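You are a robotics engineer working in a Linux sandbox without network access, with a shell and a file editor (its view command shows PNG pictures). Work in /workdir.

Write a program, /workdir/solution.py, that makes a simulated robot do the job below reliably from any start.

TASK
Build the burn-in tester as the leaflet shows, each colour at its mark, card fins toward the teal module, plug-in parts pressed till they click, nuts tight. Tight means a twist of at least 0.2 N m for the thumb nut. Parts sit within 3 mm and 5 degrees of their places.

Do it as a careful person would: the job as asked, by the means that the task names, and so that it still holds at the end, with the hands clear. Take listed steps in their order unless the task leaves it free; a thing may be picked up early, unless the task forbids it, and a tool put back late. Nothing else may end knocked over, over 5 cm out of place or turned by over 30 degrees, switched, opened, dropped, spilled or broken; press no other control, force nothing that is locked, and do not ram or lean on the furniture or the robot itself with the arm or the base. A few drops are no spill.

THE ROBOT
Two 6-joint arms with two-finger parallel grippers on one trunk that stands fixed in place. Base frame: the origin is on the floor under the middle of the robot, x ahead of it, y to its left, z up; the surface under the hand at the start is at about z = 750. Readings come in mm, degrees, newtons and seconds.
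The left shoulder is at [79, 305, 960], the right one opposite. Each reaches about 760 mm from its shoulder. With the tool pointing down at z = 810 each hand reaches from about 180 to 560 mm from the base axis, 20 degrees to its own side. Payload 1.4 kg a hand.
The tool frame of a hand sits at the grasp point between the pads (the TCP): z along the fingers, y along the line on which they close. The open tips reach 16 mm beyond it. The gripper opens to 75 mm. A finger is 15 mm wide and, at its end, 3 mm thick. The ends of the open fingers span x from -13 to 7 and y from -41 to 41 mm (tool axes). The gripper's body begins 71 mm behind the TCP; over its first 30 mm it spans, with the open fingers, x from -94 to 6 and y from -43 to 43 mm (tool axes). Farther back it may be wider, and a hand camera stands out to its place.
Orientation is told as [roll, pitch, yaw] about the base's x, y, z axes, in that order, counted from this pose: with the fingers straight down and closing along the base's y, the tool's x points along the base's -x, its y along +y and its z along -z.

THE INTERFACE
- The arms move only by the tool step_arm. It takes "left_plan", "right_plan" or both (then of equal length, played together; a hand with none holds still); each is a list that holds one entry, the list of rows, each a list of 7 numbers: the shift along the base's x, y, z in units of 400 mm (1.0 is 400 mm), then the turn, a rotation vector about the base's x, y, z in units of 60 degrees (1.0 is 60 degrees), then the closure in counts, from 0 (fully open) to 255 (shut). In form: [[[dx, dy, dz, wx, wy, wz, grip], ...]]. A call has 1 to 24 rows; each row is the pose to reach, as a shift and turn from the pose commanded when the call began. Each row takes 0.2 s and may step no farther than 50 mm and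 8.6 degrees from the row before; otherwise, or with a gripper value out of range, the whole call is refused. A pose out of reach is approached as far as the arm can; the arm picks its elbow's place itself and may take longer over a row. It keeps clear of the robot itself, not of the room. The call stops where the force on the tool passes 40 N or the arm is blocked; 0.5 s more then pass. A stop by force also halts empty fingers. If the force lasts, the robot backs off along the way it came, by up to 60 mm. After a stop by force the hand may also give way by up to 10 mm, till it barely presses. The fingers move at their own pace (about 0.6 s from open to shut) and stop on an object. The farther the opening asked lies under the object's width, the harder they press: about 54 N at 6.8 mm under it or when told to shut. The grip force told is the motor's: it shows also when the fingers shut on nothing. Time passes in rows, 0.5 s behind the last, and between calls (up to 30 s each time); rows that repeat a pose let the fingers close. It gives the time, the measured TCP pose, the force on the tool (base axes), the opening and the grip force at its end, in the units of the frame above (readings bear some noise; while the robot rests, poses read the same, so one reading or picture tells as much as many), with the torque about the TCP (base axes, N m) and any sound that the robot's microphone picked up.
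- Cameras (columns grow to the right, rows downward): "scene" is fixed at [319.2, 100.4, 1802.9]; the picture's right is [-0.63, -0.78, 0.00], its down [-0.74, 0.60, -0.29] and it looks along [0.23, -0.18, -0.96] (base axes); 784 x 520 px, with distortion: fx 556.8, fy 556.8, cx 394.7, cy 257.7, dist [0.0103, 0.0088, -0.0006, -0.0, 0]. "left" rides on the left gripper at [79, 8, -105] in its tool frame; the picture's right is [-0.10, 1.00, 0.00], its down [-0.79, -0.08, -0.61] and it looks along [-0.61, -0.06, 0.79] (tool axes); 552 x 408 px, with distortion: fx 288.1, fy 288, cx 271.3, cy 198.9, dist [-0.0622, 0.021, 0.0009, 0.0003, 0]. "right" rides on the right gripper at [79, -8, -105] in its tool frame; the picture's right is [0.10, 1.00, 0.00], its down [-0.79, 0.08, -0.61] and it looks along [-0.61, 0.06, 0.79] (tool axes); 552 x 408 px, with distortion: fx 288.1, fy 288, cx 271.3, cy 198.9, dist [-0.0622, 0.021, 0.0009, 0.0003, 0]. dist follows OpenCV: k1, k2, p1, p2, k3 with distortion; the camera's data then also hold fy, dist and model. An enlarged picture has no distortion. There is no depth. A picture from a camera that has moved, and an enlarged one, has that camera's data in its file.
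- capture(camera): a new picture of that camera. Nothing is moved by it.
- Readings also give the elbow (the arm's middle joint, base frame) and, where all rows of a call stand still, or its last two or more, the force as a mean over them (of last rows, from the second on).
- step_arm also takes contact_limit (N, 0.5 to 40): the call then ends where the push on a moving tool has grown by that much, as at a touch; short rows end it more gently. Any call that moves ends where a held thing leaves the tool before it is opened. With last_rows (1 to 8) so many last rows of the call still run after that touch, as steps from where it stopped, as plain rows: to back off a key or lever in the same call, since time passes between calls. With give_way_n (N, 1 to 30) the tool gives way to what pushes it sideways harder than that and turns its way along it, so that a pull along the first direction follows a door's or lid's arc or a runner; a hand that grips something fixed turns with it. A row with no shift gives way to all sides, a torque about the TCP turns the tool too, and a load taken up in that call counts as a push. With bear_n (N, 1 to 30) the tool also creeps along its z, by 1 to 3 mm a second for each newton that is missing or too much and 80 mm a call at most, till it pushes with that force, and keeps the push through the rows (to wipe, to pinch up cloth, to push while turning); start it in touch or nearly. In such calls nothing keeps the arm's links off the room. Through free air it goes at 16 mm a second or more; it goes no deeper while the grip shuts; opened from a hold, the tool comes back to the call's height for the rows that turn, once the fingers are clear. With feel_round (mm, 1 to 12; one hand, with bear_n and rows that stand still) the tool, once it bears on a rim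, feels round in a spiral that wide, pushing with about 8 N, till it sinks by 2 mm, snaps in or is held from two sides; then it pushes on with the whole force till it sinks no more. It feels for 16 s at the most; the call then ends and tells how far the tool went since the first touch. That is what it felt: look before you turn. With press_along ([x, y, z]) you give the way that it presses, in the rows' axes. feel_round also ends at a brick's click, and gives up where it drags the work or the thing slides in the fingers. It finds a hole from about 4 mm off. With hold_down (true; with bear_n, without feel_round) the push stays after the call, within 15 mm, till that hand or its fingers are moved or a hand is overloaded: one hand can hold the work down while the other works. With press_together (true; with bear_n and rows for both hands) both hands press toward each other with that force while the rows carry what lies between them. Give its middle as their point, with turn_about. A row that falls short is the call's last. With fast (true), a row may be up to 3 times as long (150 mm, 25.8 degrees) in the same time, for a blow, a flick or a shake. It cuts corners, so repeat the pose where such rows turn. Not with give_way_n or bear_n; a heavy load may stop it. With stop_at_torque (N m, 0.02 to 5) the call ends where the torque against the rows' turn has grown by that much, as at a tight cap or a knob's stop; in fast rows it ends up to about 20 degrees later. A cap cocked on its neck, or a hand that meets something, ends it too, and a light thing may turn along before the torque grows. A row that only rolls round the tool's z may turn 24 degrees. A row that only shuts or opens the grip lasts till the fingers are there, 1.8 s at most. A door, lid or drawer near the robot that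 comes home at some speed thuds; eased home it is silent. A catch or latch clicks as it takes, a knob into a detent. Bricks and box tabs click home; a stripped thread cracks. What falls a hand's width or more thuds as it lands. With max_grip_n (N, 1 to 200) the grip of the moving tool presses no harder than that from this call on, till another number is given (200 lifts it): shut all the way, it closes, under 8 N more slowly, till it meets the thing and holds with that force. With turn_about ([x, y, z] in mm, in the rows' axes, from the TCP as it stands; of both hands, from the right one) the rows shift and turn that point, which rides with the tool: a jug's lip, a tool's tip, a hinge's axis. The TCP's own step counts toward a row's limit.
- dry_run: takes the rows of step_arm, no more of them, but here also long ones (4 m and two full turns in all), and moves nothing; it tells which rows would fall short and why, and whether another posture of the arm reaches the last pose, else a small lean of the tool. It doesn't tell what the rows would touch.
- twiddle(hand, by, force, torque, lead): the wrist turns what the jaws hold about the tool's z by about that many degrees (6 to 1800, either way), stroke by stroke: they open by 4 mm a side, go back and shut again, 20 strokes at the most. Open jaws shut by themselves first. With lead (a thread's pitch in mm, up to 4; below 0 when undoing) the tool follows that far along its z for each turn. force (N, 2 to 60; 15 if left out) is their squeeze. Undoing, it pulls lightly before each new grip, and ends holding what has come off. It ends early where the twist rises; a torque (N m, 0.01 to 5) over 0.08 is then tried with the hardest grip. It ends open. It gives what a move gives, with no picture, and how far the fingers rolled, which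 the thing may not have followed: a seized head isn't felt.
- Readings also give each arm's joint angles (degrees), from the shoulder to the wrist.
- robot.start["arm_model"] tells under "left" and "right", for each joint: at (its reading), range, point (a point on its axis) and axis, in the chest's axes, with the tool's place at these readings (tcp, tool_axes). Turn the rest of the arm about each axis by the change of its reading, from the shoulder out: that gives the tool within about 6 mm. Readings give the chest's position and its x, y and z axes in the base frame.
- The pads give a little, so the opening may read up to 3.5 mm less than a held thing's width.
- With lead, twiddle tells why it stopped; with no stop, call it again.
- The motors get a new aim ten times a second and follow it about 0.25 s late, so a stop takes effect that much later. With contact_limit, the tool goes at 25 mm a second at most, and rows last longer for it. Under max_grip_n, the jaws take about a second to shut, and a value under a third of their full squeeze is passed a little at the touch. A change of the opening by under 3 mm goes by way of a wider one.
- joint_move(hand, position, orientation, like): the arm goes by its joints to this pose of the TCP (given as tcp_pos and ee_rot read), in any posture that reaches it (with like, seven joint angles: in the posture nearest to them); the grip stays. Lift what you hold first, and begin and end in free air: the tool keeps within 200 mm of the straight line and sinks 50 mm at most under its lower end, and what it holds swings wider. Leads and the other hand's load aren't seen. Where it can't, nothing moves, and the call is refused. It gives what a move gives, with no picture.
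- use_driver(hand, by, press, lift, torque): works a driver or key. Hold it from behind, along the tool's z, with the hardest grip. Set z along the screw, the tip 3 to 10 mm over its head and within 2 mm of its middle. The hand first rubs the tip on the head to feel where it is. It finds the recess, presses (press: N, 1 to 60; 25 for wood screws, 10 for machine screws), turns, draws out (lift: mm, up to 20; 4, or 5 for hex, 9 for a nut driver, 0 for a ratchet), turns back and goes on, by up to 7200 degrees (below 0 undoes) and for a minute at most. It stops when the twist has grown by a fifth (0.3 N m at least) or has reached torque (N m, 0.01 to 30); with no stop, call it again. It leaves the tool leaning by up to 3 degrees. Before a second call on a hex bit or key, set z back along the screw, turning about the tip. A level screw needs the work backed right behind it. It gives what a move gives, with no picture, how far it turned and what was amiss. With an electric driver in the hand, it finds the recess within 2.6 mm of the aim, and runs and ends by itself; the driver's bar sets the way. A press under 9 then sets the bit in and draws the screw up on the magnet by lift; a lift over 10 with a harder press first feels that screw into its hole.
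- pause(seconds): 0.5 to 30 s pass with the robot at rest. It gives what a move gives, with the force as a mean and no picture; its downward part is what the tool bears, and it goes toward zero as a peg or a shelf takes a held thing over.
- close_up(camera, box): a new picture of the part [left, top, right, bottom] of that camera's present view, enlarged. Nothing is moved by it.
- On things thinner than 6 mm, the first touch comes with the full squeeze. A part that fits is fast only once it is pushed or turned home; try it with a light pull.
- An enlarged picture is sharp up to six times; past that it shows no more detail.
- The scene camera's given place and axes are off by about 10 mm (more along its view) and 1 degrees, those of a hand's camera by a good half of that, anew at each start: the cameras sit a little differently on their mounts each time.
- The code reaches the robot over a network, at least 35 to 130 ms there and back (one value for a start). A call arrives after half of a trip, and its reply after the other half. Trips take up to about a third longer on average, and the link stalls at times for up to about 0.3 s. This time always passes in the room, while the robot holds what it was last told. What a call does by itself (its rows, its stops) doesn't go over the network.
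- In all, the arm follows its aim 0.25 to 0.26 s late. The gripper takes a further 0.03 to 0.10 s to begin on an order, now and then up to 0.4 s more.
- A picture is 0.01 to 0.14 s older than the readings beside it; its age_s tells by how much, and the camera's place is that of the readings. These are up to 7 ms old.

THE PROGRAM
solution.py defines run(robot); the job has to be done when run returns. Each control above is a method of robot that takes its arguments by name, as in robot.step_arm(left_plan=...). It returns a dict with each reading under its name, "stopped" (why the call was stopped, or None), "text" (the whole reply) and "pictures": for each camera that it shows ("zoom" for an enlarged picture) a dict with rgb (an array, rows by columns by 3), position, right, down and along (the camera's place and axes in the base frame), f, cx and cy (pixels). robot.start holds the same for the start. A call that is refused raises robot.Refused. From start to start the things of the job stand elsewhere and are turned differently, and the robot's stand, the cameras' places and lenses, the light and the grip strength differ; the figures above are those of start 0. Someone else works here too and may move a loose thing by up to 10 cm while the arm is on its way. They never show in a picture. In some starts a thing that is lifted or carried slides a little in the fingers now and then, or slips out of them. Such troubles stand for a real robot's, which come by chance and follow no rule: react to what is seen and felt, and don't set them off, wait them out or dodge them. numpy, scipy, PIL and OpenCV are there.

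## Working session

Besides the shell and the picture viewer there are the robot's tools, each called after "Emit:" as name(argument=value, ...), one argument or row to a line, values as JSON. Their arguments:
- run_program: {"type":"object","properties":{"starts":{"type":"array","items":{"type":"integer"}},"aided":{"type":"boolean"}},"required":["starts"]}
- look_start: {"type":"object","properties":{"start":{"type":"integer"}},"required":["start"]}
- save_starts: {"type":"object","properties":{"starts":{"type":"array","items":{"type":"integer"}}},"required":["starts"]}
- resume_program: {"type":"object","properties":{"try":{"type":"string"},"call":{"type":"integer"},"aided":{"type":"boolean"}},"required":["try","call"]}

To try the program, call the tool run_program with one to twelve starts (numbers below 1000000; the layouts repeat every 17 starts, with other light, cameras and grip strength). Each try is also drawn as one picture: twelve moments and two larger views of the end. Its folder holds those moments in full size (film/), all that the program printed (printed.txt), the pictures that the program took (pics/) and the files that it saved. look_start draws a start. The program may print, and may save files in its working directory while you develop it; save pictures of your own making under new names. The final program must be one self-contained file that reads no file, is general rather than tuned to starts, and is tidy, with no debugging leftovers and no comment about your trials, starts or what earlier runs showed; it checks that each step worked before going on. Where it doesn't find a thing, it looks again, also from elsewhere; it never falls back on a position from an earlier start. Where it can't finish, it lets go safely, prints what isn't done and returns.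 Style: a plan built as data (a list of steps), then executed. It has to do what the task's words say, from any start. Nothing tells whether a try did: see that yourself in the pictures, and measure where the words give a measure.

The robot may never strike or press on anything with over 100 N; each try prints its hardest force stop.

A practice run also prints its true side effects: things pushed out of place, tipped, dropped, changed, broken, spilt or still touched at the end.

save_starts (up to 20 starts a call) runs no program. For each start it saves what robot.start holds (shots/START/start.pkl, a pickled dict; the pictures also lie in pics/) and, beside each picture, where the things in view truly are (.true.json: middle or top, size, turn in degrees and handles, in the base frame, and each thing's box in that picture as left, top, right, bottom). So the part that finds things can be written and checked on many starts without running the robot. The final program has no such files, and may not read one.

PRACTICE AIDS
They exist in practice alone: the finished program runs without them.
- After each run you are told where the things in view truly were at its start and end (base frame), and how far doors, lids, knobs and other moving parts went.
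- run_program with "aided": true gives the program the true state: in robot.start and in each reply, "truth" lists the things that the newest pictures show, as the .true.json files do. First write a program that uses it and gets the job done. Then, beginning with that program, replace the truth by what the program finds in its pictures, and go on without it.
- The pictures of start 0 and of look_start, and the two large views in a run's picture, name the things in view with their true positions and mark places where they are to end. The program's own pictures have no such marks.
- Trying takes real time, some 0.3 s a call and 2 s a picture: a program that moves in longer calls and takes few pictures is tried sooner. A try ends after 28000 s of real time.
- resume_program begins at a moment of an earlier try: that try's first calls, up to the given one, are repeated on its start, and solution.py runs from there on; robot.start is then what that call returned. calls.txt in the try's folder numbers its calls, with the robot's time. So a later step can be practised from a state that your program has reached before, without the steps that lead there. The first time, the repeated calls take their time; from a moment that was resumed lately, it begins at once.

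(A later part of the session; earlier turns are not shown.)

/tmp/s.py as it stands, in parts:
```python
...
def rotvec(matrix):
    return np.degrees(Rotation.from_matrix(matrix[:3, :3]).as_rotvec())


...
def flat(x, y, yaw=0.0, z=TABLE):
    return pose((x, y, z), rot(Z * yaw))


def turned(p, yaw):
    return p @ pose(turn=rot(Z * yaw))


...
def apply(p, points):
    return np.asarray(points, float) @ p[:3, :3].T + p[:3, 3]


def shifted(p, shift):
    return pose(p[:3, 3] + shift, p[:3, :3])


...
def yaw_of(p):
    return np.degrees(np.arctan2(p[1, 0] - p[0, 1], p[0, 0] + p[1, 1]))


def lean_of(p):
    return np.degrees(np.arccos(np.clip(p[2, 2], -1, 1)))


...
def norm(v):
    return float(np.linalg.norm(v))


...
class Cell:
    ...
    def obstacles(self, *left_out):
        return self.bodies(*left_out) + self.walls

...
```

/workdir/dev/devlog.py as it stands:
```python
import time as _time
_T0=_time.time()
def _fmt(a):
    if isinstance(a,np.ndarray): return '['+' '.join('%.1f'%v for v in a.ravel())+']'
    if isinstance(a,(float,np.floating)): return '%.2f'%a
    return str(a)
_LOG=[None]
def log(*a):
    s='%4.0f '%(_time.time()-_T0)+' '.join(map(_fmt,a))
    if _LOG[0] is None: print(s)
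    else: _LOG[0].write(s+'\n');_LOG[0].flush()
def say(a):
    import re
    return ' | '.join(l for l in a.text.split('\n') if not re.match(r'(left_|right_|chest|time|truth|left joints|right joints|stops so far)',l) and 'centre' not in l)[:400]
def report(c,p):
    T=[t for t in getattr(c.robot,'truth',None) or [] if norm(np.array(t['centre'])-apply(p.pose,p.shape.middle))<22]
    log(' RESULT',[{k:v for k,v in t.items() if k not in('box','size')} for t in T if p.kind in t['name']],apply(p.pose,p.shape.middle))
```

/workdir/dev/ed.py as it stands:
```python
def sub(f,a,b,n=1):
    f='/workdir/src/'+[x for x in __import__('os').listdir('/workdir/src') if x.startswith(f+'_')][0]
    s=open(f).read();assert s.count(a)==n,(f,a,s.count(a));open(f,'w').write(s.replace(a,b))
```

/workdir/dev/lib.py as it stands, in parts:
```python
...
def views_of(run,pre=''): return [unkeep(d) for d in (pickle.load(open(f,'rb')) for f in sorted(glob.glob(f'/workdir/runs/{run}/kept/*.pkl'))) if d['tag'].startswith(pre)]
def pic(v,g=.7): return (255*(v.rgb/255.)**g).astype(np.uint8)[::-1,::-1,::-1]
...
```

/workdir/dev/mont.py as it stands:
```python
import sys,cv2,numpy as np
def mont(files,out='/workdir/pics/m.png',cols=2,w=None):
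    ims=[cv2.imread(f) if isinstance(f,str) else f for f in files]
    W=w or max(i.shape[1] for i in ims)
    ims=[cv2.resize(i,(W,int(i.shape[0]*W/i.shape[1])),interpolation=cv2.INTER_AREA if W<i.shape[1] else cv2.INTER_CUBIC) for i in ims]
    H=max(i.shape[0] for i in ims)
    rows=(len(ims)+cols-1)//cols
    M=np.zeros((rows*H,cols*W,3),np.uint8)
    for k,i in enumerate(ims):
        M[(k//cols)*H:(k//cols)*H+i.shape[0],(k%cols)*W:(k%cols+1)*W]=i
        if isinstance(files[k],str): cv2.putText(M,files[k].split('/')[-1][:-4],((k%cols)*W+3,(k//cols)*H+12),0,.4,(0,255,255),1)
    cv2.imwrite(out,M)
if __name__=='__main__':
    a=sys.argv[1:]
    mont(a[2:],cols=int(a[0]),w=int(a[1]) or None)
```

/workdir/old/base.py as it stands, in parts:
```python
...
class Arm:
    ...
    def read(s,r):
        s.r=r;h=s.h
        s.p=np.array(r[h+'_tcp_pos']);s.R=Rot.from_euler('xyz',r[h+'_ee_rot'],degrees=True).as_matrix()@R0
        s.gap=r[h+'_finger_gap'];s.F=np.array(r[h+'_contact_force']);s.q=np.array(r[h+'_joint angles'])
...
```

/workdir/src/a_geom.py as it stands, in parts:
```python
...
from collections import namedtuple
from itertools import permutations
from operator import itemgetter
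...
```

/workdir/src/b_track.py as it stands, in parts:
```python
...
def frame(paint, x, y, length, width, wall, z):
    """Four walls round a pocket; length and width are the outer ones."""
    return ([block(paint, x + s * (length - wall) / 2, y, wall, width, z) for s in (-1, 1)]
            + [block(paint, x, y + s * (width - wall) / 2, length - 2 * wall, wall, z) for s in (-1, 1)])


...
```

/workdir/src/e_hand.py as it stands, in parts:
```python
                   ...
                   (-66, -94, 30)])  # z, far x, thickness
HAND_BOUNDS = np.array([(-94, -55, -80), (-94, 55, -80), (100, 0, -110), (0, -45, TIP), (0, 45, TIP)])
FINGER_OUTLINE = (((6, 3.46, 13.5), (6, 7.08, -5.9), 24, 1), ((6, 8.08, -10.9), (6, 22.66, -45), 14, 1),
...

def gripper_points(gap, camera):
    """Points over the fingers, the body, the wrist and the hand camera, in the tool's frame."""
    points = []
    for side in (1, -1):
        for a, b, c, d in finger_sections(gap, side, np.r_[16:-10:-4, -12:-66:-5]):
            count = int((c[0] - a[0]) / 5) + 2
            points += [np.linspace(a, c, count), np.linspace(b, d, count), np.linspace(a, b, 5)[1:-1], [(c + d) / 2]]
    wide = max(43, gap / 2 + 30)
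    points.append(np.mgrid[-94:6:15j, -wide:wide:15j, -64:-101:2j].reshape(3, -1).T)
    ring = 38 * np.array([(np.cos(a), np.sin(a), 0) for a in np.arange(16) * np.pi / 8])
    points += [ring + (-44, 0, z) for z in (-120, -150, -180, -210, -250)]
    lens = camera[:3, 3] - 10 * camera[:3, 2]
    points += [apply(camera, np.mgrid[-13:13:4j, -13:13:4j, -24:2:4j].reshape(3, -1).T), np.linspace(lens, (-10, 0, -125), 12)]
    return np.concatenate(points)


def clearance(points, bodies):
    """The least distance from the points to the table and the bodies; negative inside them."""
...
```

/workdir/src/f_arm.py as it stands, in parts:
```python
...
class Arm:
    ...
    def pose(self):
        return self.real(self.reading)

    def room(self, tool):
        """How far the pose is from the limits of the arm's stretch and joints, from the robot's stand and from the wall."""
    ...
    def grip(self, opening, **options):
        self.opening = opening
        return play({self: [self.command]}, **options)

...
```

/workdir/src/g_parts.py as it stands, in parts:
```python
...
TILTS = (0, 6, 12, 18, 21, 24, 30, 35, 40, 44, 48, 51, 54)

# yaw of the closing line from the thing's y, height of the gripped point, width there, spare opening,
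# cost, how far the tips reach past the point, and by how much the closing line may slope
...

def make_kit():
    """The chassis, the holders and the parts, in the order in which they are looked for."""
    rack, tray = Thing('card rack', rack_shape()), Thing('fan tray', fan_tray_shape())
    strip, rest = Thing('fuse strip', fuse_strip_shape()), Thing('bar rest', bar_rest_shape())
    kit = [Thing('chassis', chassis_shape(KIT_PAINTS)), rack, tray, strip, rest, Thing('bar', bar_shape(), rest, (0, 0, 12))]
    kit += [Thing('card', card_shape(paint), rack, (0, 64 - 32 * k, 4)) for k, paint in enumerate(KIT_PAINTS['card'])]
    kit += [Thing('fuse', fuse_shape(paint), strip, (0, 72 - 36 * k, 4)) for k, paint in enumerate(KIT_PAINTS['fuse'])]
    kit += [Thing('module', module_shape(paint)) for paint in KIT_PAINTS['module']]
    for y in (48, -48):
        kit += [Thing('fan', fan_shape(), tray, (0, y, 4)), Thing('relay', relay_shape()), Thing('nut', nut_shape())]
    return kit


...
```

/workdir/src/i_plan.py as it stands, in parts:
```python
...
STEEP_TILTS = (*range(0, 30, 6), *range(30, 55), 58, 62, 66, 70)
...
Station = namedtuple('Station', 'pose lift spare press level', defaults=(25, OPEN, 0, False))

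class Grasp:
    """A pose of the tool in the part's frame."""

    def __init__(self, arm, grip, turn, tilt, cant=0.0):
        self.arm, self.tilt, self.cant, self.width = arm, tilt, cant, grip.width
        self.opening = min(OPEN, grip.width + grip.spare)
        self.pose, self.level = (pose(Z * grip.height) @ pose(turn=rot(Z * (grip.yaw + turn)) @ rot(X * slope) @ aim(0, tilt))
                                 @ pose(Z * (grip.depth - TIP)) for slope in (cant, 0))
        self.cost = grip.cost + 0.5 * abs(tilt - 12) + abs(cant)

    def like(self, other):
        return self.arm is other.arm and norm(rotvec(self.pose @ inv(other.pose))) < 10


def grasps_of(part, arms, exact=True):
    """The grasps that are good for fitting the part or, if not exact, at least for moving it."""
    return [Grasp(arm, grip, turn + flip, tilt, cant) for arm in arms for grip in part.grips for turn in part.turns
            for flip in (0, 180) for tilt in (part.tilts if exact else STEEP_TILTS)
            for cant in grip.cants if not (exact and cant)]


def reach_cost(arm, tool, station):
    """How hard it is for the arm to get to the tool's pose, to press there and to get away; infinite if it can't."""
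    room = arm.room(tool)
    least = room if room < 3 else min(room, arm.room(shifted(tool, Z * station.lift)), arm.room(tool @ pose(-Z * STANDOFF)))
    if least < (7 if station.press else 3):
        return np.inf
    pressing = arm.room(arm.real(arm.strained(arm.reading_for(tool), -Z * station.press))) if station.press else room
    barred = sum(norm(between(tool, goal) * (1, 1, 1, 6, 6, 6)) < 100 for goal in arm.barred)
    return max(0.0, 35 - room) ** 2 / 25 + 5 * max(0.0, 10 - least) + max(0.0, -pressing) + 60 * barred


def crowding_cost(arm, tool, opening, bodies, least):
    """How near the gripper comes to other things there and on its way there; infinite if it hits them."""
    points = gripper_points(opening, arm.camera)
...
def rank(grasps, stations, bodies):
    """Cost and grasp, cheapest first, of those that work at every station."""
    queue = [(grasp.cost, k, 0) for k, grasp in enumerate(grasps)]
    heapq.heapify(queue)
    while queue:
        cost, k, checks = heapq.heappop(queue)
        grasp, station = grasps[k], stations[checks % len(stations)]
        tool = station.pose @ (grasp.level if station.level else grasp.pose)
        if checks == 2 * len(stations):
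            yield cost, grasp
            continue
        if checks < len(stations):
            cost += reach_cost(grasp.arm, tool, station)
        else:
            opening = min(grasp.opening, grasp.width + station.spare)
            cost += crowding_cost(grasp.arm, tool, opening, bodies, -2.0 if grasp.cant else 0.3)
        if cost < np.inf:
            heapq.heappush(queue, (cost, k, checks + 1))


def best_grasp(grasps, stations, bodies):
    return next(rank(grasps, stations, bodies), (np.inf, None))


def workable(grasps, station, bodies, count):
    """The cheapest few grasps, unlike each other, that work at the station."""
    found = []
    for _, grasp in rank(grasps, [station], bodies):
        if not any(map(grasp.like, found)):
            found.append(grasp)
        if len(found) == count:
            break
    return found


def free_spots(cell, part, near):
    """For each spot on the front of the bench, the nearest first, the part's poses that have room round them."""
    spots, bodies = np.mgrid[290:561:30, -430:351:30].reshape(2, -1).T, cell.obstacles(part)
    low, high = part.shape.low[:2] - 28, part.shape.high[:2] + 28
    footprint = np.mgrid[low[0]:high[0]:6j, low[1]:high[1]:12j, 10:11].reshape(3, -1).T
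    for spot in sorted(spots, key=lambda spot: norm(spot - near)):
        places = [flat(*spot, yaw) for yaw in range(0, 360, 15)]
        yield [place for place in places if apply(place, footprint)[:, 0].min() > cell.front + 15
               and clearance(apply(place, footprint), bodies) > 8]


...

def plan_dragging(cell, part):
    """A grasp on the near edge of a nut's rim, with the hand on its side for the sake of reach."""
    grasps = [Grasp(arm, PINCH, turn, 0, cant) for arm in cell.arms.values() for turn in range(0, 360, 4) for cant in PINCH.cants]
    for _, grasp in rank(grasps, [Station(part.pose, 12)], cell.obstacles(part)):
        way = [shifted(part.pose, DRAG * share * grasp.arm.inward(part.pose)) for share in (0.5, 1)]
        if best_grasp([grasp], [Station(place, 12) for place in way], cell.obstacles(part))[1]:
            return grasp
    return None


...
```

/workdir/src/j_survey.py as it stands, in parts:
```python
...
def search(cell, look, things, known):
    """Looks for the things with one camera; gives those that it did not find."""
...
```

View /workdir/pics/m.png

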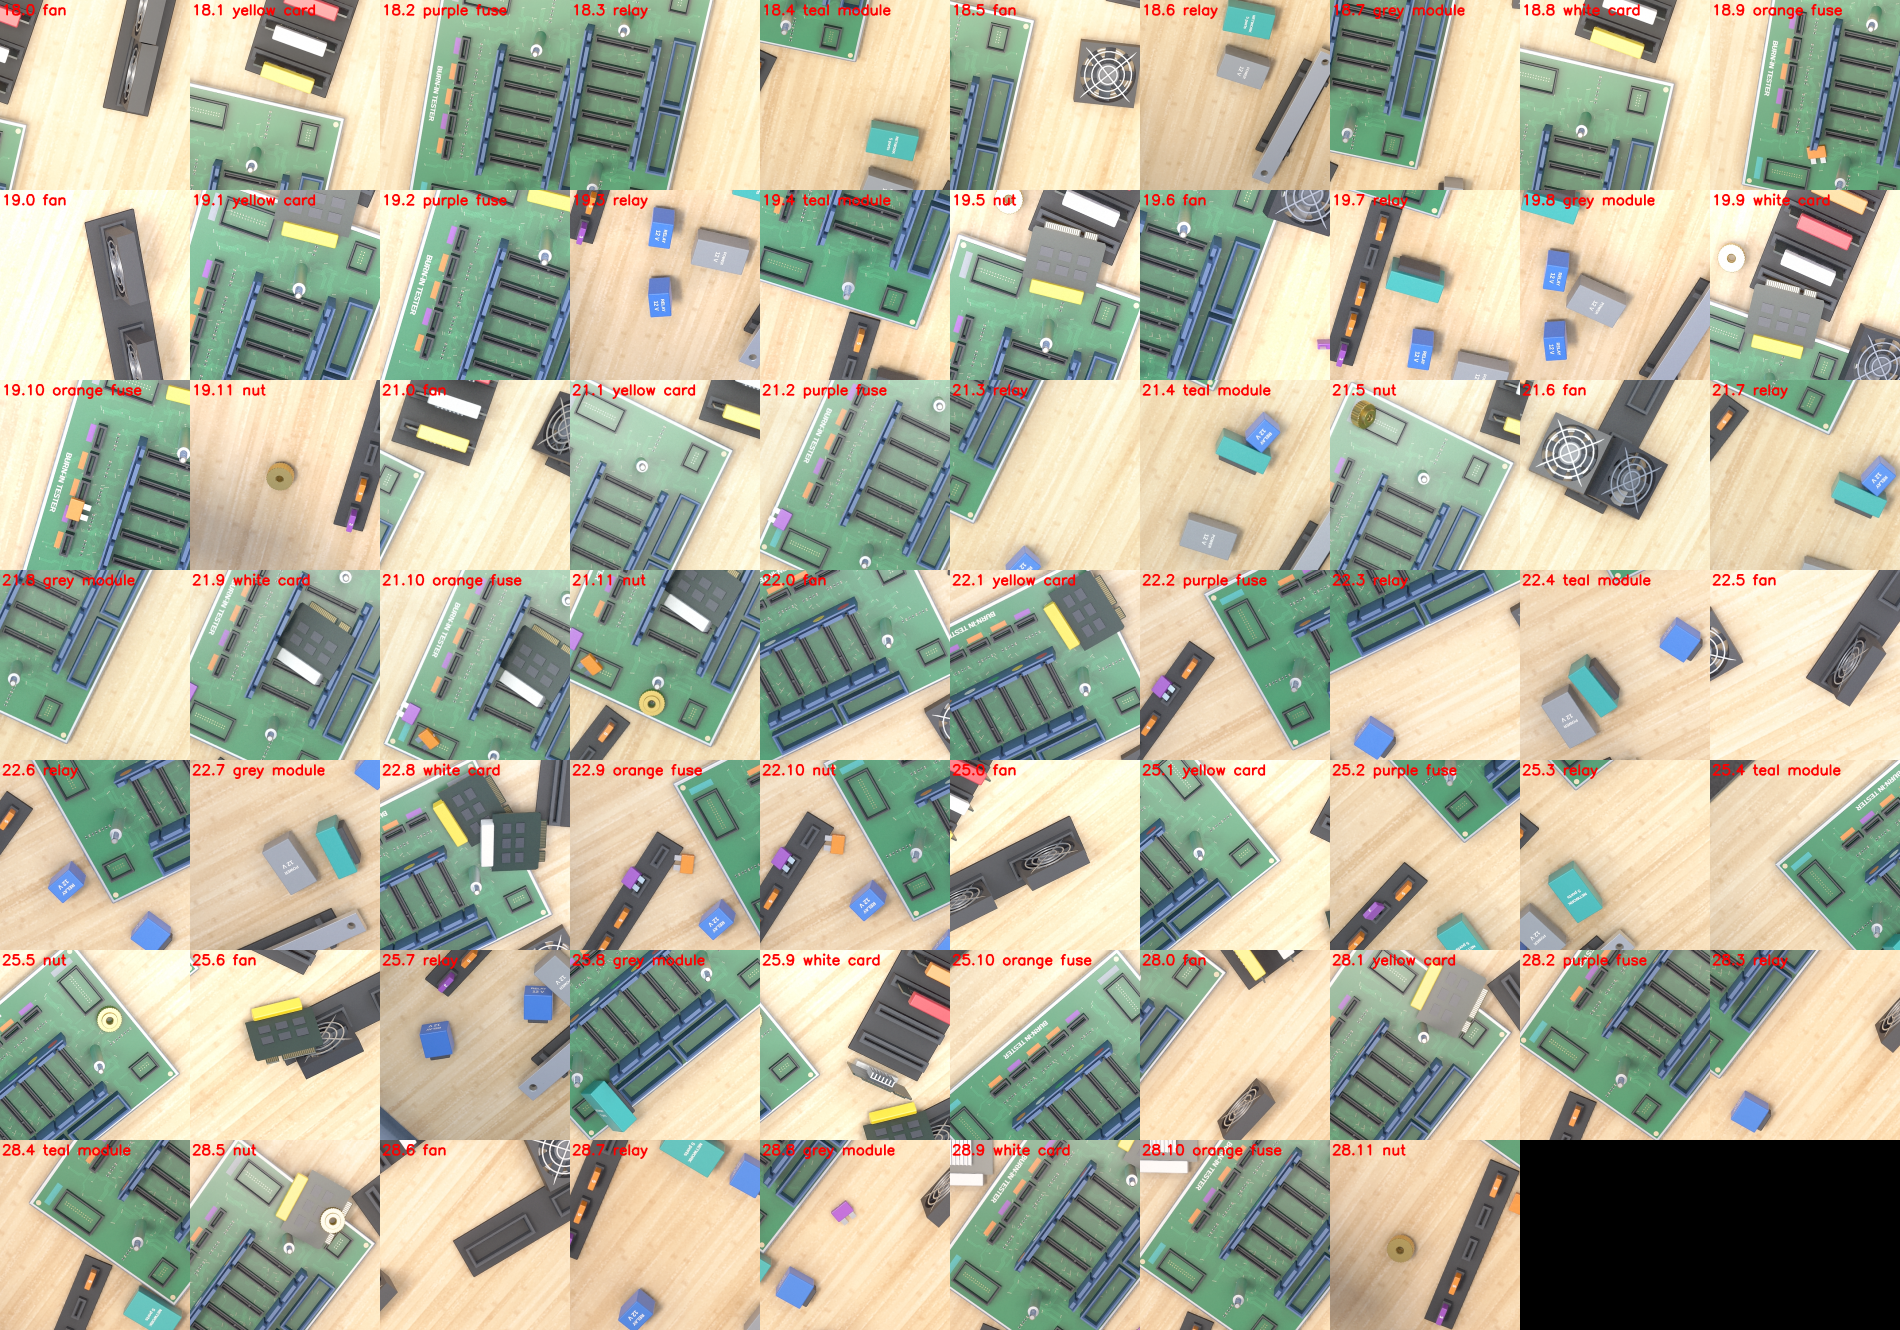

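```bash
cd /workdir
python - <<'E'
import glob,re,numpy as np,collections
D=collections.defaultdict(list)
for f in sorted(glob.glob('/workdir/runs/03[12]*/log.txt')):
    for l in open(f):
        m=re.search(r'locate (.*?) ([\d.]+) ([\d.-]+) ([\d.]+) (\d+) \[(.*)\]',l)
        if m: D[m[1]].append((float(m[3])+float(m[4]),float(m[2]),float(m[3]),float(m[4]),int(m[5]),f.split('/')[3][-2:],m[6]))
for k,v in D.items():
    v.sort();print(k,len(v),'median',np.median([x[1:5] for x in v],axis=0))
    for x in v[:7]: print('    ',x[1:])
E
```

```text
chassis 94 median [7.200e-01 8.250e-01 8.900e-01 1.117e+03]
     (0.4, 0.56, 0.81, 971, '38', '397.6 -26.8 -0.3 0.0 -0.0 0.0')
     (0.51, 0.57, 0.83, 1054, '38', '563.6 -52.5 -22.7 -0.1 0.6 -0.4')
     (0.32, 0.54, 0.89, 1028, '44', '396.5 -98.0 -0.7 0.3 -0.1 -3.1')
     (0.53, 0.64, 0.82, 598, '38', '397.6 -27.2 -0.0 -0.1 0.1 0.0')
     (0.53, 0.64, 0.82, 598, '38', '397.6 -27.2 -0.1 -0.1 0.1 0.0')
     (0.53, 0.64, 0.82, 599, '38', '397.6 -27.2 -0.0 -0.1 0.2 0.0')
     (0.47, 0.62, 0.85, 593, '43', '406.6 -64.0 -0.2 -0.1 0.0 -7.0')
card rack 68 median [  0.85    0.85    0.805 422.5  ]
     (0.42, 0.44, 0.15, 219, '41', '405.9 -276.3 -0.1 -0.3 -0.6 -21.9')
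     (0.44, 0.45, 0.14, 223, '41', '391.4 -278.1 -0.4 0.2 -0.2 -34.6')
     (0.43, 0.45, 0.15, 232, '41', '391.6 -280.3 -0.7 0.1 -0.3 -36.5')
     (0.43, 0.44, 0.17, 182, '41', '391.3 -279.9 -0.2 0.0 0.1 -22.6')
     (0.38, 0.48, 0.21, 146, '41', '655.3 165.0 0.4 0.5 -0.7 8.7')
     (0.39, 0.49, 0.23, 161, '41', '653.0 183.1 -0.7 0.6 -1.9 8.7')
     (0.85, 0.92, 0.12, 303, '38', '474.7 197.6 -0.2 -0.4 0.1 8.1')
fan tray 67 median [  0.98   0.95   0.98 547.  ]
     (0.3, 0.32, 0.14, 114, '18', '528.7 -355.5 -1.0 -0.0 -0.1 -21.6')
     (0.31, 0.32, 0.16, 95, '18', '533.2 -361.1 -1.1 0.1 -0.2 -17.5')
     (0.3, 0.37, 0.28, 270, '18', '550.6 -232.9 -2.8 0.2 -0.9 0.2')
     (0.83, 0.91, 0.17, 494, '18', '566.6 224.2 -0.4 0.2 -0.2 3.3')
     (0.83, 0.91, 0.17, 494, '18', '566.6 224.2 -0.4 0.2 -0.2 3.3')
     (0.84, 0.91, 0.17, 499, '18', '566.6 224.3 -0.3 0.2 -0.1 3.3')
     (0.84, 0.91, 0.17, 500, '18', '566.6 224.3 -0.4 0.2 -0.1 3.3')
fuse strip 74 median [  0.825   0.91    0.95  596.5  ]
     (0.4, 0.37, 0.34, 282, '36', '638.9 -378.0 -0.3 0.1 -0.2 -11.2')
     (0.4, 0.37, 0.34, 291, '36', '638.9 -379.0 -0.5 0.1 -0.2 -11.2')
     (0.4, 0.37, 0.35, 287, '36', '640.0 -373.4 -0.5 -0.0 -0.2 -11.3')
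     (0.4, 0.37, 0.35, 290, '36', '638.7 -379.0 -0.1 0.1 -0.2 -11.2')
     (0.4, 0.37, 0.35, 292, '36', '638.9 -378.5 -0.3 0.1 -0.2 -11.2')
     (0.4, 0.37, 0.35, 293, '36', '638.8 -378.0 -0.0 0.2 -0.2 -11.2')
     (0.4, 0.37, 0.35, 297, '36', '639.9 -373.4 -0.4 -0.0 -0.2 -11.3')
bar rest 60 median [  0.875   0.89    0.93  459.5  ]
     (0.37, 0.44, 0.15, 68, '36', '615.6 -315.6 1.0 0.2 0.0 -84.0')
     (0.38, 0.45, 0.15, 58, '36', '608.2 -316.3 -0.1 0.1 0.1 -84.4')
     (0.64, 0.53, 0.62, 146, '40', '827.5 -244.0 2.1 -0.2 -0.3 -3.6')
     (0.65, 0.53, 0.63, 152, '40', '827.5 -244.0 2.1 -0.2 -0.3 -3.6')
     (0.57, 0.53, 0.66, 157, '40', '827.6 -245.3 1.5 -0.1 -0.2 -3.5')
     (0.76, 0.85, 0.9, 464, '45', '649.5 -424.0 -0.6 -0.1 -0.5 7.5')
     (0.82, 0.85, 0.91, 459, '42', '633.0 -363.1 -0.6 -0.2 -0.6 1.4')
grey module 42 median [  0.77    0.8     0.715 133.5  ]
     (0.54, 0.59, 0.16, 32, '45', '648.7 -303.1 2.0 -0.0 0.1 38.0')
     (0.73, 0.64, 0.4, 70, '45', '641.5 -296.2 -0.3 -0.1 0.2 -4.1')
     (0.64, 0.65, 0.4, 68, '45', '641.4 -296.2 -0.4 -0.1 0.1 -4.4')
     (0.65, 0.64, 0.41, 69, '45', '641.2 -296.0 -0.2 -0.1 0.1 -4.5')
     (0.63, 0.65, 0.41, 70, '45', '641.5 -296.2 -0.4 -0.1 0.2 -4.3')
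     (0.71, 0.65, 0.41, 72, '45', '641.6 -296.3 -0.4 -0.1 0.2 -4.1')
     (0.71, 0.76, 0.42, 78, '46', '572.1 -355.0 0.3 0.1 0.0 2.7')
teal module 38 median [  0.75    0.785   0.845 166.   ]
     (0.75, 0.66, 0.65, 147, '45', '593.0 -225.3 1.9 -0.3 0.1 6.1')
     (0.71, 0.72, 0.67, 159, '45', '566.9 -282.5 -0.6 -0.5 -0.1 5.1')
     (0.69, 0.75, 0.67, 138, '46', '572.5 -283.4 -0.6 -0.2 0.1 -5.0')
     (0.76, 0.65, 0.79, 167, '45', '566.9 -282.5 -0.6 -0.4 -0.0 5.0')
     (0.76, 0.81, 0.66, 147, '36', '581.1 -231.8 -0.9 -0.8 0.7 -0.6')
     (0.73, 0.75, 0.73, 144, '18', '551.0 -232.1 -0.2 0.1 0.1 1.0')
     (0.77, 0.75, 0.75, 146, '46', '572.5 -283.4 -0.5 -0.2 0.1 -5.0')
nut 107 median [  0.96   0.97   0.95 138.  ]
     (0.89, 0.82, 0.87, 139, '42', '685.4 -286.0 -0.1 0.2 0.1 -0.6')
     (0.95, 0.82, 0.87, 143, '42', '685.3 -286.0 -0.0 0.2 0.1 -0.6')
     (0.87, 0.97, 0.73, 111, '44', '704.8 -215.2 0.1 -0.0 -0.1 0.2')
     (0.97, 0.88, 0.82, 133, '45', '713.4 -332.9 0.1 0.2 0.2 -0.4')
     (0.86, 0.88, 0.83, 135, '45', '713.4 -333.0 0.1 0.2 0.3 -0.4')
     (0.97, 0.88, 0.83, 134, '45', '713.5 -333.1 -0.0 0.2 0.2 -0.4')
     (0.89, 0.98, 0.75, 114, '44', '713.1 -275.1 0.1 -0.1 -0.1 0.4')
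relay 82 median [  0.655   0.79    0.985 163.5  ]
     (0.63, 0.72, 0.54, 71, '40', '500.1 -448.7 -1.6 -0.0 0.1 85.3')
     (0.63, 0.72, 0.55, 71, '40', '499.8 -447.9 0.7 0.0 0.1 86.4')
     (0.62, 0.72, 0.59, 73, '40', '499.7 -447.9 -0.5 -0.0 0.0 83.3')
     (0.63, 0.72, 0.59, 72, '40', '497.6 -447.5 -2.1 0.1 0.1 83.6')
     (0.56, 0.7, 0.62, 95, '40', '495.3 -447.9 0.5 0.2 -0.0 -117.4')
     (0.61, 0.7, 0.62, 96, '40', '495.3 -448.0 0.5 -0.0 -0.1 62.7')
     (0.63, 0.71, 0.62, 94, '40', '501.2 -451.7 0.8 -0.0 -0.2 62.6')
bar 6 median [  0.78   0.84   0.74 291.  ]
     (0.72, 0.77, 0.7, 218, '40', '647.9 -353.8 -0.6 1.6 0.1 1.4')
     (0.78, 0.78, 0.71, 219, '40', '648.0 -353.9 -0.7 1.6 0.1 1.4')
     (0.78, 0.78, 0.73, 226, '40', '647.9 -353.9 -0.7 1.6 0.1 1.5')
     (0.94, 0.9, 0.75, 356, '38', '596.8 -310.0 -0.4 -0.0 0.2 -7.5')
     (0.94, 0.9, 0.75, 356, '38', '596.8 -310.1 -0.3 -0.1 0.2 -7.5')
     (0.75, 0.9, 0.76, 357, '38', '596.9 -310.1 -0.5 -0.0 0.2 -7.5')
```

```bash
cd /workdir; cat > dev/e.py <<'E'
from lib import *
for r in (18,19,21,22,25,28):
    v=views_of(f'032_start{r}','dropped')[-1]
    print(r,[(t['name'][:8],t['tilt'],t['foot_top_z'][0]-750) for t in v.d['truth'] if t['tilt']>2])
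ims=[]
for r,k in ((18,5),(21,6),(28,0),(22,0),(19,6),(28,6)):
    ims.append(pic(views_of(f'032_start{r}','hand')[k]))
v=views_of('032_start18','near')[5];ims.append(pic(v));ims.append(pic(views_of('032_start21','near')[6]));ims.append(pic(views_of('032_start28','near')[0]))
mont(ims,cols=3,w=600)
E
dev/py /workdir/dev/e.py
```

```text
18 [('fan cart', 94, 0.0), ('fan cart', 90, 0.0), ('plug-in ', 90, 0.0), ('plug-in ', 90, 0.0), ('power mo', 90, 0.0), ('red comp', 3, 4.0), ('yellow c', 6, 3.0), ('green co', 3, 4.0), ('white co', 6, 3.0), ('orange c', 3, 4.0), ('purple b', 90, 0.0), ('orange b', 90, 13.0)]
19 [('fan cart', 90, 0.0), ('network ', 90, 0.0), ('red comp', 3, 4.0), ('yellow c', 91, 11.0), ('green co', 3, 4.0), ('white co', 5, 3.0), ('orange c', 3, 4.0), ('purple b', 180, 0.0), ('orange b', 90, 21.0)]
21 [('fan cart', 75, 0.0), ('fan cart', 110, 0.0), ('plug-in ', 90, 0.0), ('plug-in ', 90, 0.0), ('network ', 90, 0.0), ('red comp', 3, 4.0), ('yellow c', 5, 3.0), ('green co', 3, 4.0), ('white co', 92, 13.0), ('orange c', 3, 4.0), ('purple b', 90, 13.0), ('orange b', 72, 11.0)]
22 [('fan cart', 90, 0.0), ('plug-in ', 90, 0.0), ('network ', 90, 0.0), ('red comp', 3, 4.0), ('yellow c', 97, 10.0), ('green co', 3, 4.0), ('white co', 87, 6.0), ('orange c', 3, 4.0), ('purple b', 114, 3.0), ('orange b', 97, 0.0)]
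25 [('fan cart', 14, 4.0), ('plug-in ', 90, 0.0), ('plug-in ', 90, 0.0), ('power mo', 180, 0.0), ('network ', 63, 11.0), ('red comp', 3, 4.0), ('yellow c', 144, -1.0), ('green co', 4, 3.0), ('white co', 180, 0.0), ('orange c', 4, 4.0), ('purple b', 46, 7.0), ('orange b', 90, 0.0)]
28 [('fan cart', 94, 0.0), ('fan cart', 90, 0.0), ('plug-in ', 90, 0.0), ('power mo', 90, 0.0), ('red comp', 3, 4.0), ('yellow c', 90, 13.0), ('green co', 3, 4.0), ('white co', 84, -5.0), ('orange c', 3, 4.0), ('purple b', 90, 0.0), ('orange b', 90, 0.0)]
```

View /workdir/pics/m.png

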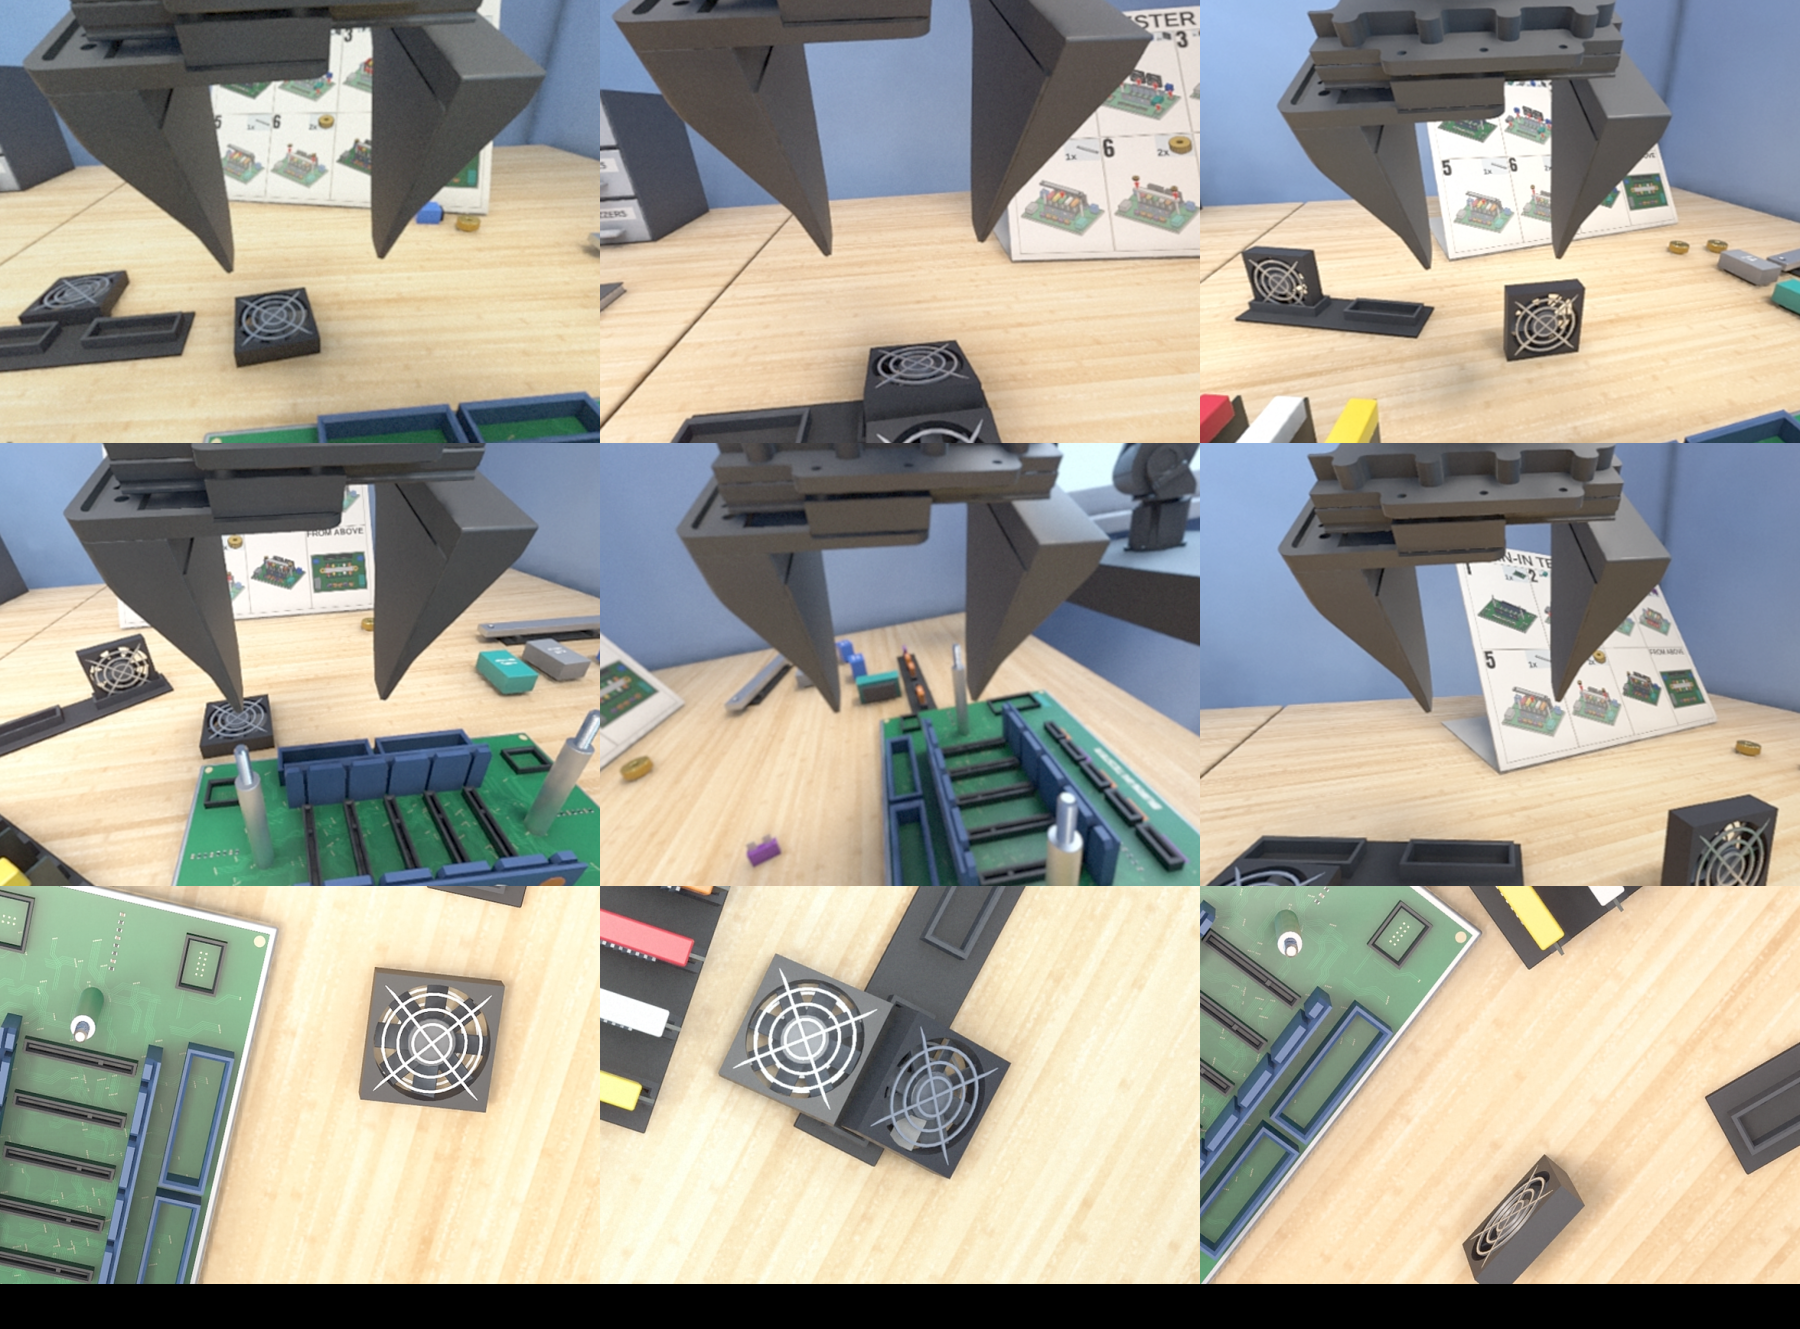

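```bash
cd /workdir; cat > dev/e.py <<'E'
from ed import sub
# ---- data
s=open('/workdir/src/g_parts.py').read()
a=s.index("# yaw of the closing line");b=s.index("def make_kit")
s=s[:a]+'''# yaw of the closing line from the thing's y, height of the gripped point, width there, spare opening, cost,
# how far the tips reach past the point, and by how much the closing line may slope or stand askew
Grip = namedtuple('Grip', 'yaw height width spare cost depth cants swivels', defaults=(0, 8, (0,), (0,)))

# the colours by which a thing is spotted (None: its own), the width and height of that patch,
# its reach from the thing's middle and how well the colours have to match
Cue = namedtuple('Cue', 'looks width height slack least', defaults=(0.55,))

# entry is how far above its seat a part first meets the chassis, lies are the turns in which it rests on a table,
# and rescues are the grips that take it from any side once it has fallen
Kind = namedtuple('Kind', 'cue entry grips lies rescues', defaults=(0, (), (), ()))
UP, SIDE, END, OVER = (0, 0, 0), (90, 0, 0), (0, 90, 0), (180, 0, 0)
KINDS = {
    'chassis': Kind(Cue(['pcb'], 150, 14, 60, 0.4)),
    'card rack': Kind(Cue(['dark'], 60, 20, 70, 0.6)),
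    'fan tray': Kind(Cue(['dark'], 45, 30, 70, 0.6)),
    'fuse strip': Kind(Cue(['dark'], 30, 5, 80, 0.6), 0, [Grip(90, 9, 8.6, 14, 0, 4)]),
    'bar rest': Kind(Cue(['dark', 'grey'], 30, 15, 80, 0.6)),
    'module': Kind(Cue(None, 24, 20, 14), 5.5, [Grip(0, 16, 30, 16), Grip(90, 16, 52, 14, 12)],
                   (UP, SIDE, END, OVER), [Grip(0, 16, 30, 16, 30, 5), Grip(90, 16, 52, 14, 30, 5)]),
    'relay': Kind(Cue(None, 24, 28, 14), 5.5, [Grip(0, 22, 28, 16), Grip(90, 22, 21, 16)],
                  (UP, SIDE, END, OVER), [Grip(0, 21, 28, 16, 30, 5), Grip(90, 21, 21, 16, 30, 5)]),
    'fan': Kind(Cue(None, 30, 30, 30), 16, [Grip(0, 50, 60, 13), Grip(0, 57, 60, 13, 14), Grip(90, 50, 15, 16, 15)],
                (UP, END), [Grip(0, 46, 60, 13, 30, 4)]),
    'card': Kind(Cue(['dark'], 40, 10, 40), 25.8, [Grip(0, 58, 11.7, 12), Grip(90, 62.5, 47.6, 12, 40)],
                 ((92, 0, 0), (-84.5, 0, 0), OVER), [Grip(90, 58.5, 47.6, 12, 30, 3), Grip(0, 58.5, 11.7, 12, 30, 4)]),
    'fuse': Kind(Cue(None, 10, 5, 14), 7.5, [Grip(90, 21, 5.1, 12), Grip(0, 21, 18.8, 10, 25)],
                 (END, OVER), [Grip(0, 14, 18.8, 10, 30, 1), Grip(90, 14, 5.1, 12, 30, 3)]),
    'bar': Kind(Cue(None, 22, 9, 80), 19.4, [Grip(90, 9.5, 22, 16), Grip(90, 4.5, 23, 7, 0, 6.5, (-21, -19, -16, 16, 19, 21)),
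                                             Grip(90, 4.5, 23, 7, 40, 6.5, (-35, -31, -27, -24, 24, 27, 31, 35))],
                (UP,), [Grip(90, 8.5, 22, 14, 20, 4.5, (0,), (0, -15, 15, -25, 25, -35, 35, -45, 45))]),
    'nut': Kind(Cue(None, 24, 10, 14), 10.4, [Grip(0, 9, 24.5, 14, 0, 6, (0, -10, 10))],
                (UP, END, OVER), [Grip(0, 8.5, 24.5, 14, 30, 4)])}


class Thing:
    """A rigid thing and where it is believed to be; slot is its pose in the frame of its holder, if it has one."""

    def __init__(self, kind, shape, holder=None, slot=(0, 0, 0)):
        self.kind, self.shape, self.pose, self.holder, self.slot = kind, shape, None, holder, pose(slot)
        self.cue, self.entry, self.grips, lies, self.rescues = KINDS[kind]
        self.paint, self.strokes = PAINTS[shape.paint[0]], 0
        self.name = f'{self.paint} {kind}' if kind in KIT_PAINTS else kind
        self.turns, self.tilts = (range(0, 180, 15), (0,)) if kind == 'nut' else ((0,), TILTS)
        self.lies = [self.grounded(pose(-rot(lie) @ shape.middle, rot(lie)), 0) for lie in lies]
        self.astray, self.traces = False, []  # whether it may lie anyhow, and the places where to look for it then

    @property
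    def body(self):
        return self.shape, self.pose

    def corners(self, margin=0.0):
        return apply(self.pose, self.shape.middle + CUBE * ((self.shape.high - self.shape.low) / 2 + margin))

    def grounded(self, place, floor=TABLE):
        return shifted(place, Z * (floor - apply(place, self.shape.points)[:, 2].min()))

    def settled(self, place, within=6.0):
        """The pose without the slight lean that it shows against standing or against one of the lies."""
        middle, turn = (self.shape.lo[0] + self.shape.hi[0]) / 2.0, place[:3, :3]
        for lie in (np.eye(4), *self.lies):
            for twin in (lie, turned(lie, 180)):
                if lean_of(place @ inv(twin)) < within and (twin is lie or self.kind != 'card'):
                    turn = rot(Z * yaw_of(place @ inv(twin))) @ twin[:3, :3]
        return pose(apply(place, middle) - turn @ middle, turn)


'''+s[b:]
open('/workdir/src/g_parts.py','w').write(s)

# ---- grasps
s=open('/workdir/src/i_plan.py').read()
a=s.index("class Grasp:");b=s.index("def reach_cost")
s=s[:a]+'''class Grasp:
    """A pose of the tool in the part's frame; level is that pose once the shut fingers have set the part square."""

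    def __init__(self, arm, grip, turn, tilt, cant=0.0, swivel=0.0, rough=False):
        self.arm, self.tilt, self.cant, self.width = arm, tilt, cant, grip.width
        self.rough = rough or bool(cant)  # the fingertips may graze what the part lies on
        self.opening = min(OPEN, grip.width + grip.spare + 0.7 * abs(swivel))
        self.pose, self.level = (pose(Z * grip.height, rot(Z * (grip.yaw + turn + yaw)) @ rot(X * slope) @ aim(0, tilt))
                                 @ pose(Z * (grip.depth - TIP)) for slope, yaw in ((cant, swivel), (0, 0)))
        self.cost = grip.cost + abs(cant) + abs(swivel) + (0 if rough else 0.5 * abs(tilt - 12))

    def like(self, other):
        return self.arm is other.arm and norm(rotvec(self.pose @ inv(other.pose))) < 10

    def suits(self, lie):
        """Whether the gripper clears the table when the part lies on it that way."""
        tool = flat(0, 0) @ lie @ self.level
        return tool[2, 2] < -0.3 and crowding_cost(self.arm, tool, self.opening, [], -1.5) < np.inf


def grasps_of(part, arms, exact=True):
    """The grasps that are good for fitting the part or, if not exact, at least for moving it."""
    grasps = [Grasp(arm, grip, turn + flip, tilt, cant) for arm in arms for grip in part.grips for turn in part.turns
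              for flip in (0, 180) for tilt in (part.tilts if exact else STEEP_TILTS)
              for cant in grip.cants if not (exact and cant)]
    if part.astray and not (exact and part.kind in ('bar', 'nut')):
        tilts = range(-42, 61, 2) if exact or part.kind == 'bar' else range(-180, 180, 2)
        grasps += [Grasp(arm, shallower, flip, tilt, 0, swivel, True) for arm in arms for grip in part.rescues
                   for shallower in (grip, grip._replace(cost=grip.cost + 12, depth=grip.depth - 2))
                   for flip in (0, 180) for tilt in tilts for swivel in grip.swivels]
    return grasps


'''+s[b:]
a=s.index("def free_spots");b=s.index("def plan_dragging")
s=s[:a]+'''def free_spots(cell, part, lie, near):
    """For each spot on the front of the bench, the nearest first, the part's poses in that lie that have room round them."""
    spots, bodies = np.mgrid[290:561:30, -430:351:30].reshape(2, -1).T, cell.obstacles(part)
    outline = apply(lie, part.shape.corners)
    low, high = outline.min(0) - 28, outline.max(0) + 28
    footprint = np.mgrid[low[0]:high[0]:8j, low[1]:high[1]:12j, 10:11].reshape(3, -1).T
    for spot in sorted(spots, key=lambda spot: norm(spot - near)):
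        places = [flat(*spot, yaw) for yaw in range(0, 360, 15)]
        yield [place @ lie for place in places if apply(place, footprint)[:, 0].min() > cell.front + 15
               and clearance(apply(place, footprint), bodies) > 8]


def plan_move(cell, part, lie, firsts, seconds, onward):
    """The cost, a first grasp and a place where it lays the part in that lie, for a second grasp to take it onward."""
    origin, bodies, best = Station(part.pose), cell.obstacles(part), (np.inf, None, None)
    firsts = workable(firsts, [origin], bodies, 4, lie)
    seconds = workable(seconds, onward, bodies, 8, lie) if onward else sparse(seconds, lie)
    if firsts and seconds:
        bases = [grasps[0].arm.chain.base for grasps in (firsts, seconds if onward else firsts)]
        least = best_grasp(firsts, [origin], bodies)[0] + (best_grasp(seconds, onward, bodies)[0] if onward else 60)
        for tried, places in enumerate(free_spots(cell, part, lie, np.mean(bases, axis=0) * (0, 1) + (380, 0))):
            for place in places:
                cost, first = best_grasp(firsts, [origin, Station(shifted(place, Z * 3), level=True)], bodies)
                if cost < best[0]:
                    cost += best_grasp(seconds, [Station(place), *onward], bodies)[0]
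                    best = min(best, (cost, first, place), key=itemgetter(0))
            if best[0] < least + 5 + tried / 2:
                break
    return best


def plan_staging(cell, part, arms, goal):
    """A grasp that takes the part and a place to lay it down, from which it reaches the goal in the fewest further moves."""
    movers, bodies = grasps_of(part, cell.arms.values(), False), cell.obstacles(part)
    wanted, onward = grasps_of(part, arms), [goal]
    lies = list(part.lies if part.astray else part.lies[:1])
    while lies:
        lies.sort(key=lambda lie: not (workable(wanted, onward, bodies, 1, lie) if onward else sparse(wanted, lie)))
        lie = lies.pop(0)
        _, grasp, place = plan_move(cell, part, lie, movers, wanted, onward)
        if grasp:
            return grasp, place
        if not (onward and lies and part.kind in ('card', 'fuse') and workable(wanted, onward, bodies, 1, lies[0])):
            wanted, onward = [grasp for grasp in movers if grasp.rough and grasp.suits(lie)] + wanted * (not onward), []
    return None, None


'''+s[b:]
a=s.index("def workable");b=s.index("def free_spots")
s=s[:a]+'''def workable(grasps, stations, bodies, count, lie):
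    """The cheapest few grasps, unlike each other, that suit the lie and work at the stations."""
    found = []
    for _, grasp in rank([grasp for grasp in grasps if grasp.suits(lie)], stations, bodies):
        if not any(map(grasp.like, found)):
            found.append(grasp)
        if len(found) == count:
            break
    return found


def sparse(grasps, lie):
    """Those of the grasps, unlike each other, that suit the lie."""
    found = []
    for grasp in sorted(grasps, key=lambda grasp: grasp.cost):
        if grasp.suits(lie) and not any(map(grasp.like, found)):
            found.append(grasp)
    return found


'''+s[b:]
open('/workdir/src/i_plan.py','w').write(s)
sub('i',"-2.0 if grasp.cant else 0.3)","-2.0 if grasp.cant else -1.0 if grasp.rough else 0.3)")
sub('i',"    room = arm.room(tool)\n","    room = arm.room(tool) if tool[2, 2] < -0.2 else 0\n")
sub('e','''def gripper_points(gap, camera):
    """Points over the fingers, the body, the wrist and the hand camera, in the tool's frame."""
    points = []''','''@lru_cache(maxsize=None)
def jaw_points(gap):
    """Points over the fingers, the body and the wrist, in the tool's frame."""
    points = []''')
sub('e','''    points += [ring + (-44, 0, z) for z in (-120, -150, -180, -210, -250)]
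    lens = camera[:3, 3] - 10 * camera[:3, 2]
    points += [apply(camera, np.mgrid[-13:13:4j, -13:13:4j, -24:2:4j].reshape(3, -1).T), np.linspace(lens, (-10, 0, -125), 12)]
    return np.concatenate(points)
''','''    return np.concatenate(points + [ring + (-44, 0, z) for z in (-120, -150, -180, -210, -250)])


def gripper_points(gap, camera):
    """Points over the whole gripper with its camera, in the tool's frame."""
    stalk = np.linspace(camera[:3, 3] - 10 * camera[:3, 2], (-10, 0, -125), 12)
    return np.concatenate([jaw_points(round(gap, 1)), apply(camera, CAMERA_BOX), stalk])
''')
sub('e',"HAND_BOUNDS =","CAMERA_BOX = np.mgrid[-13:13:4j, -13:13:4j, -24:2:4j].reshape(3, -1).T\nHAND_BOUNDS =")
sub('a',"from itertools","from functools import lru_cache\nfrom itertools")
E
dev/py /workdir/dev/e.py
```

```text
(no output)
```

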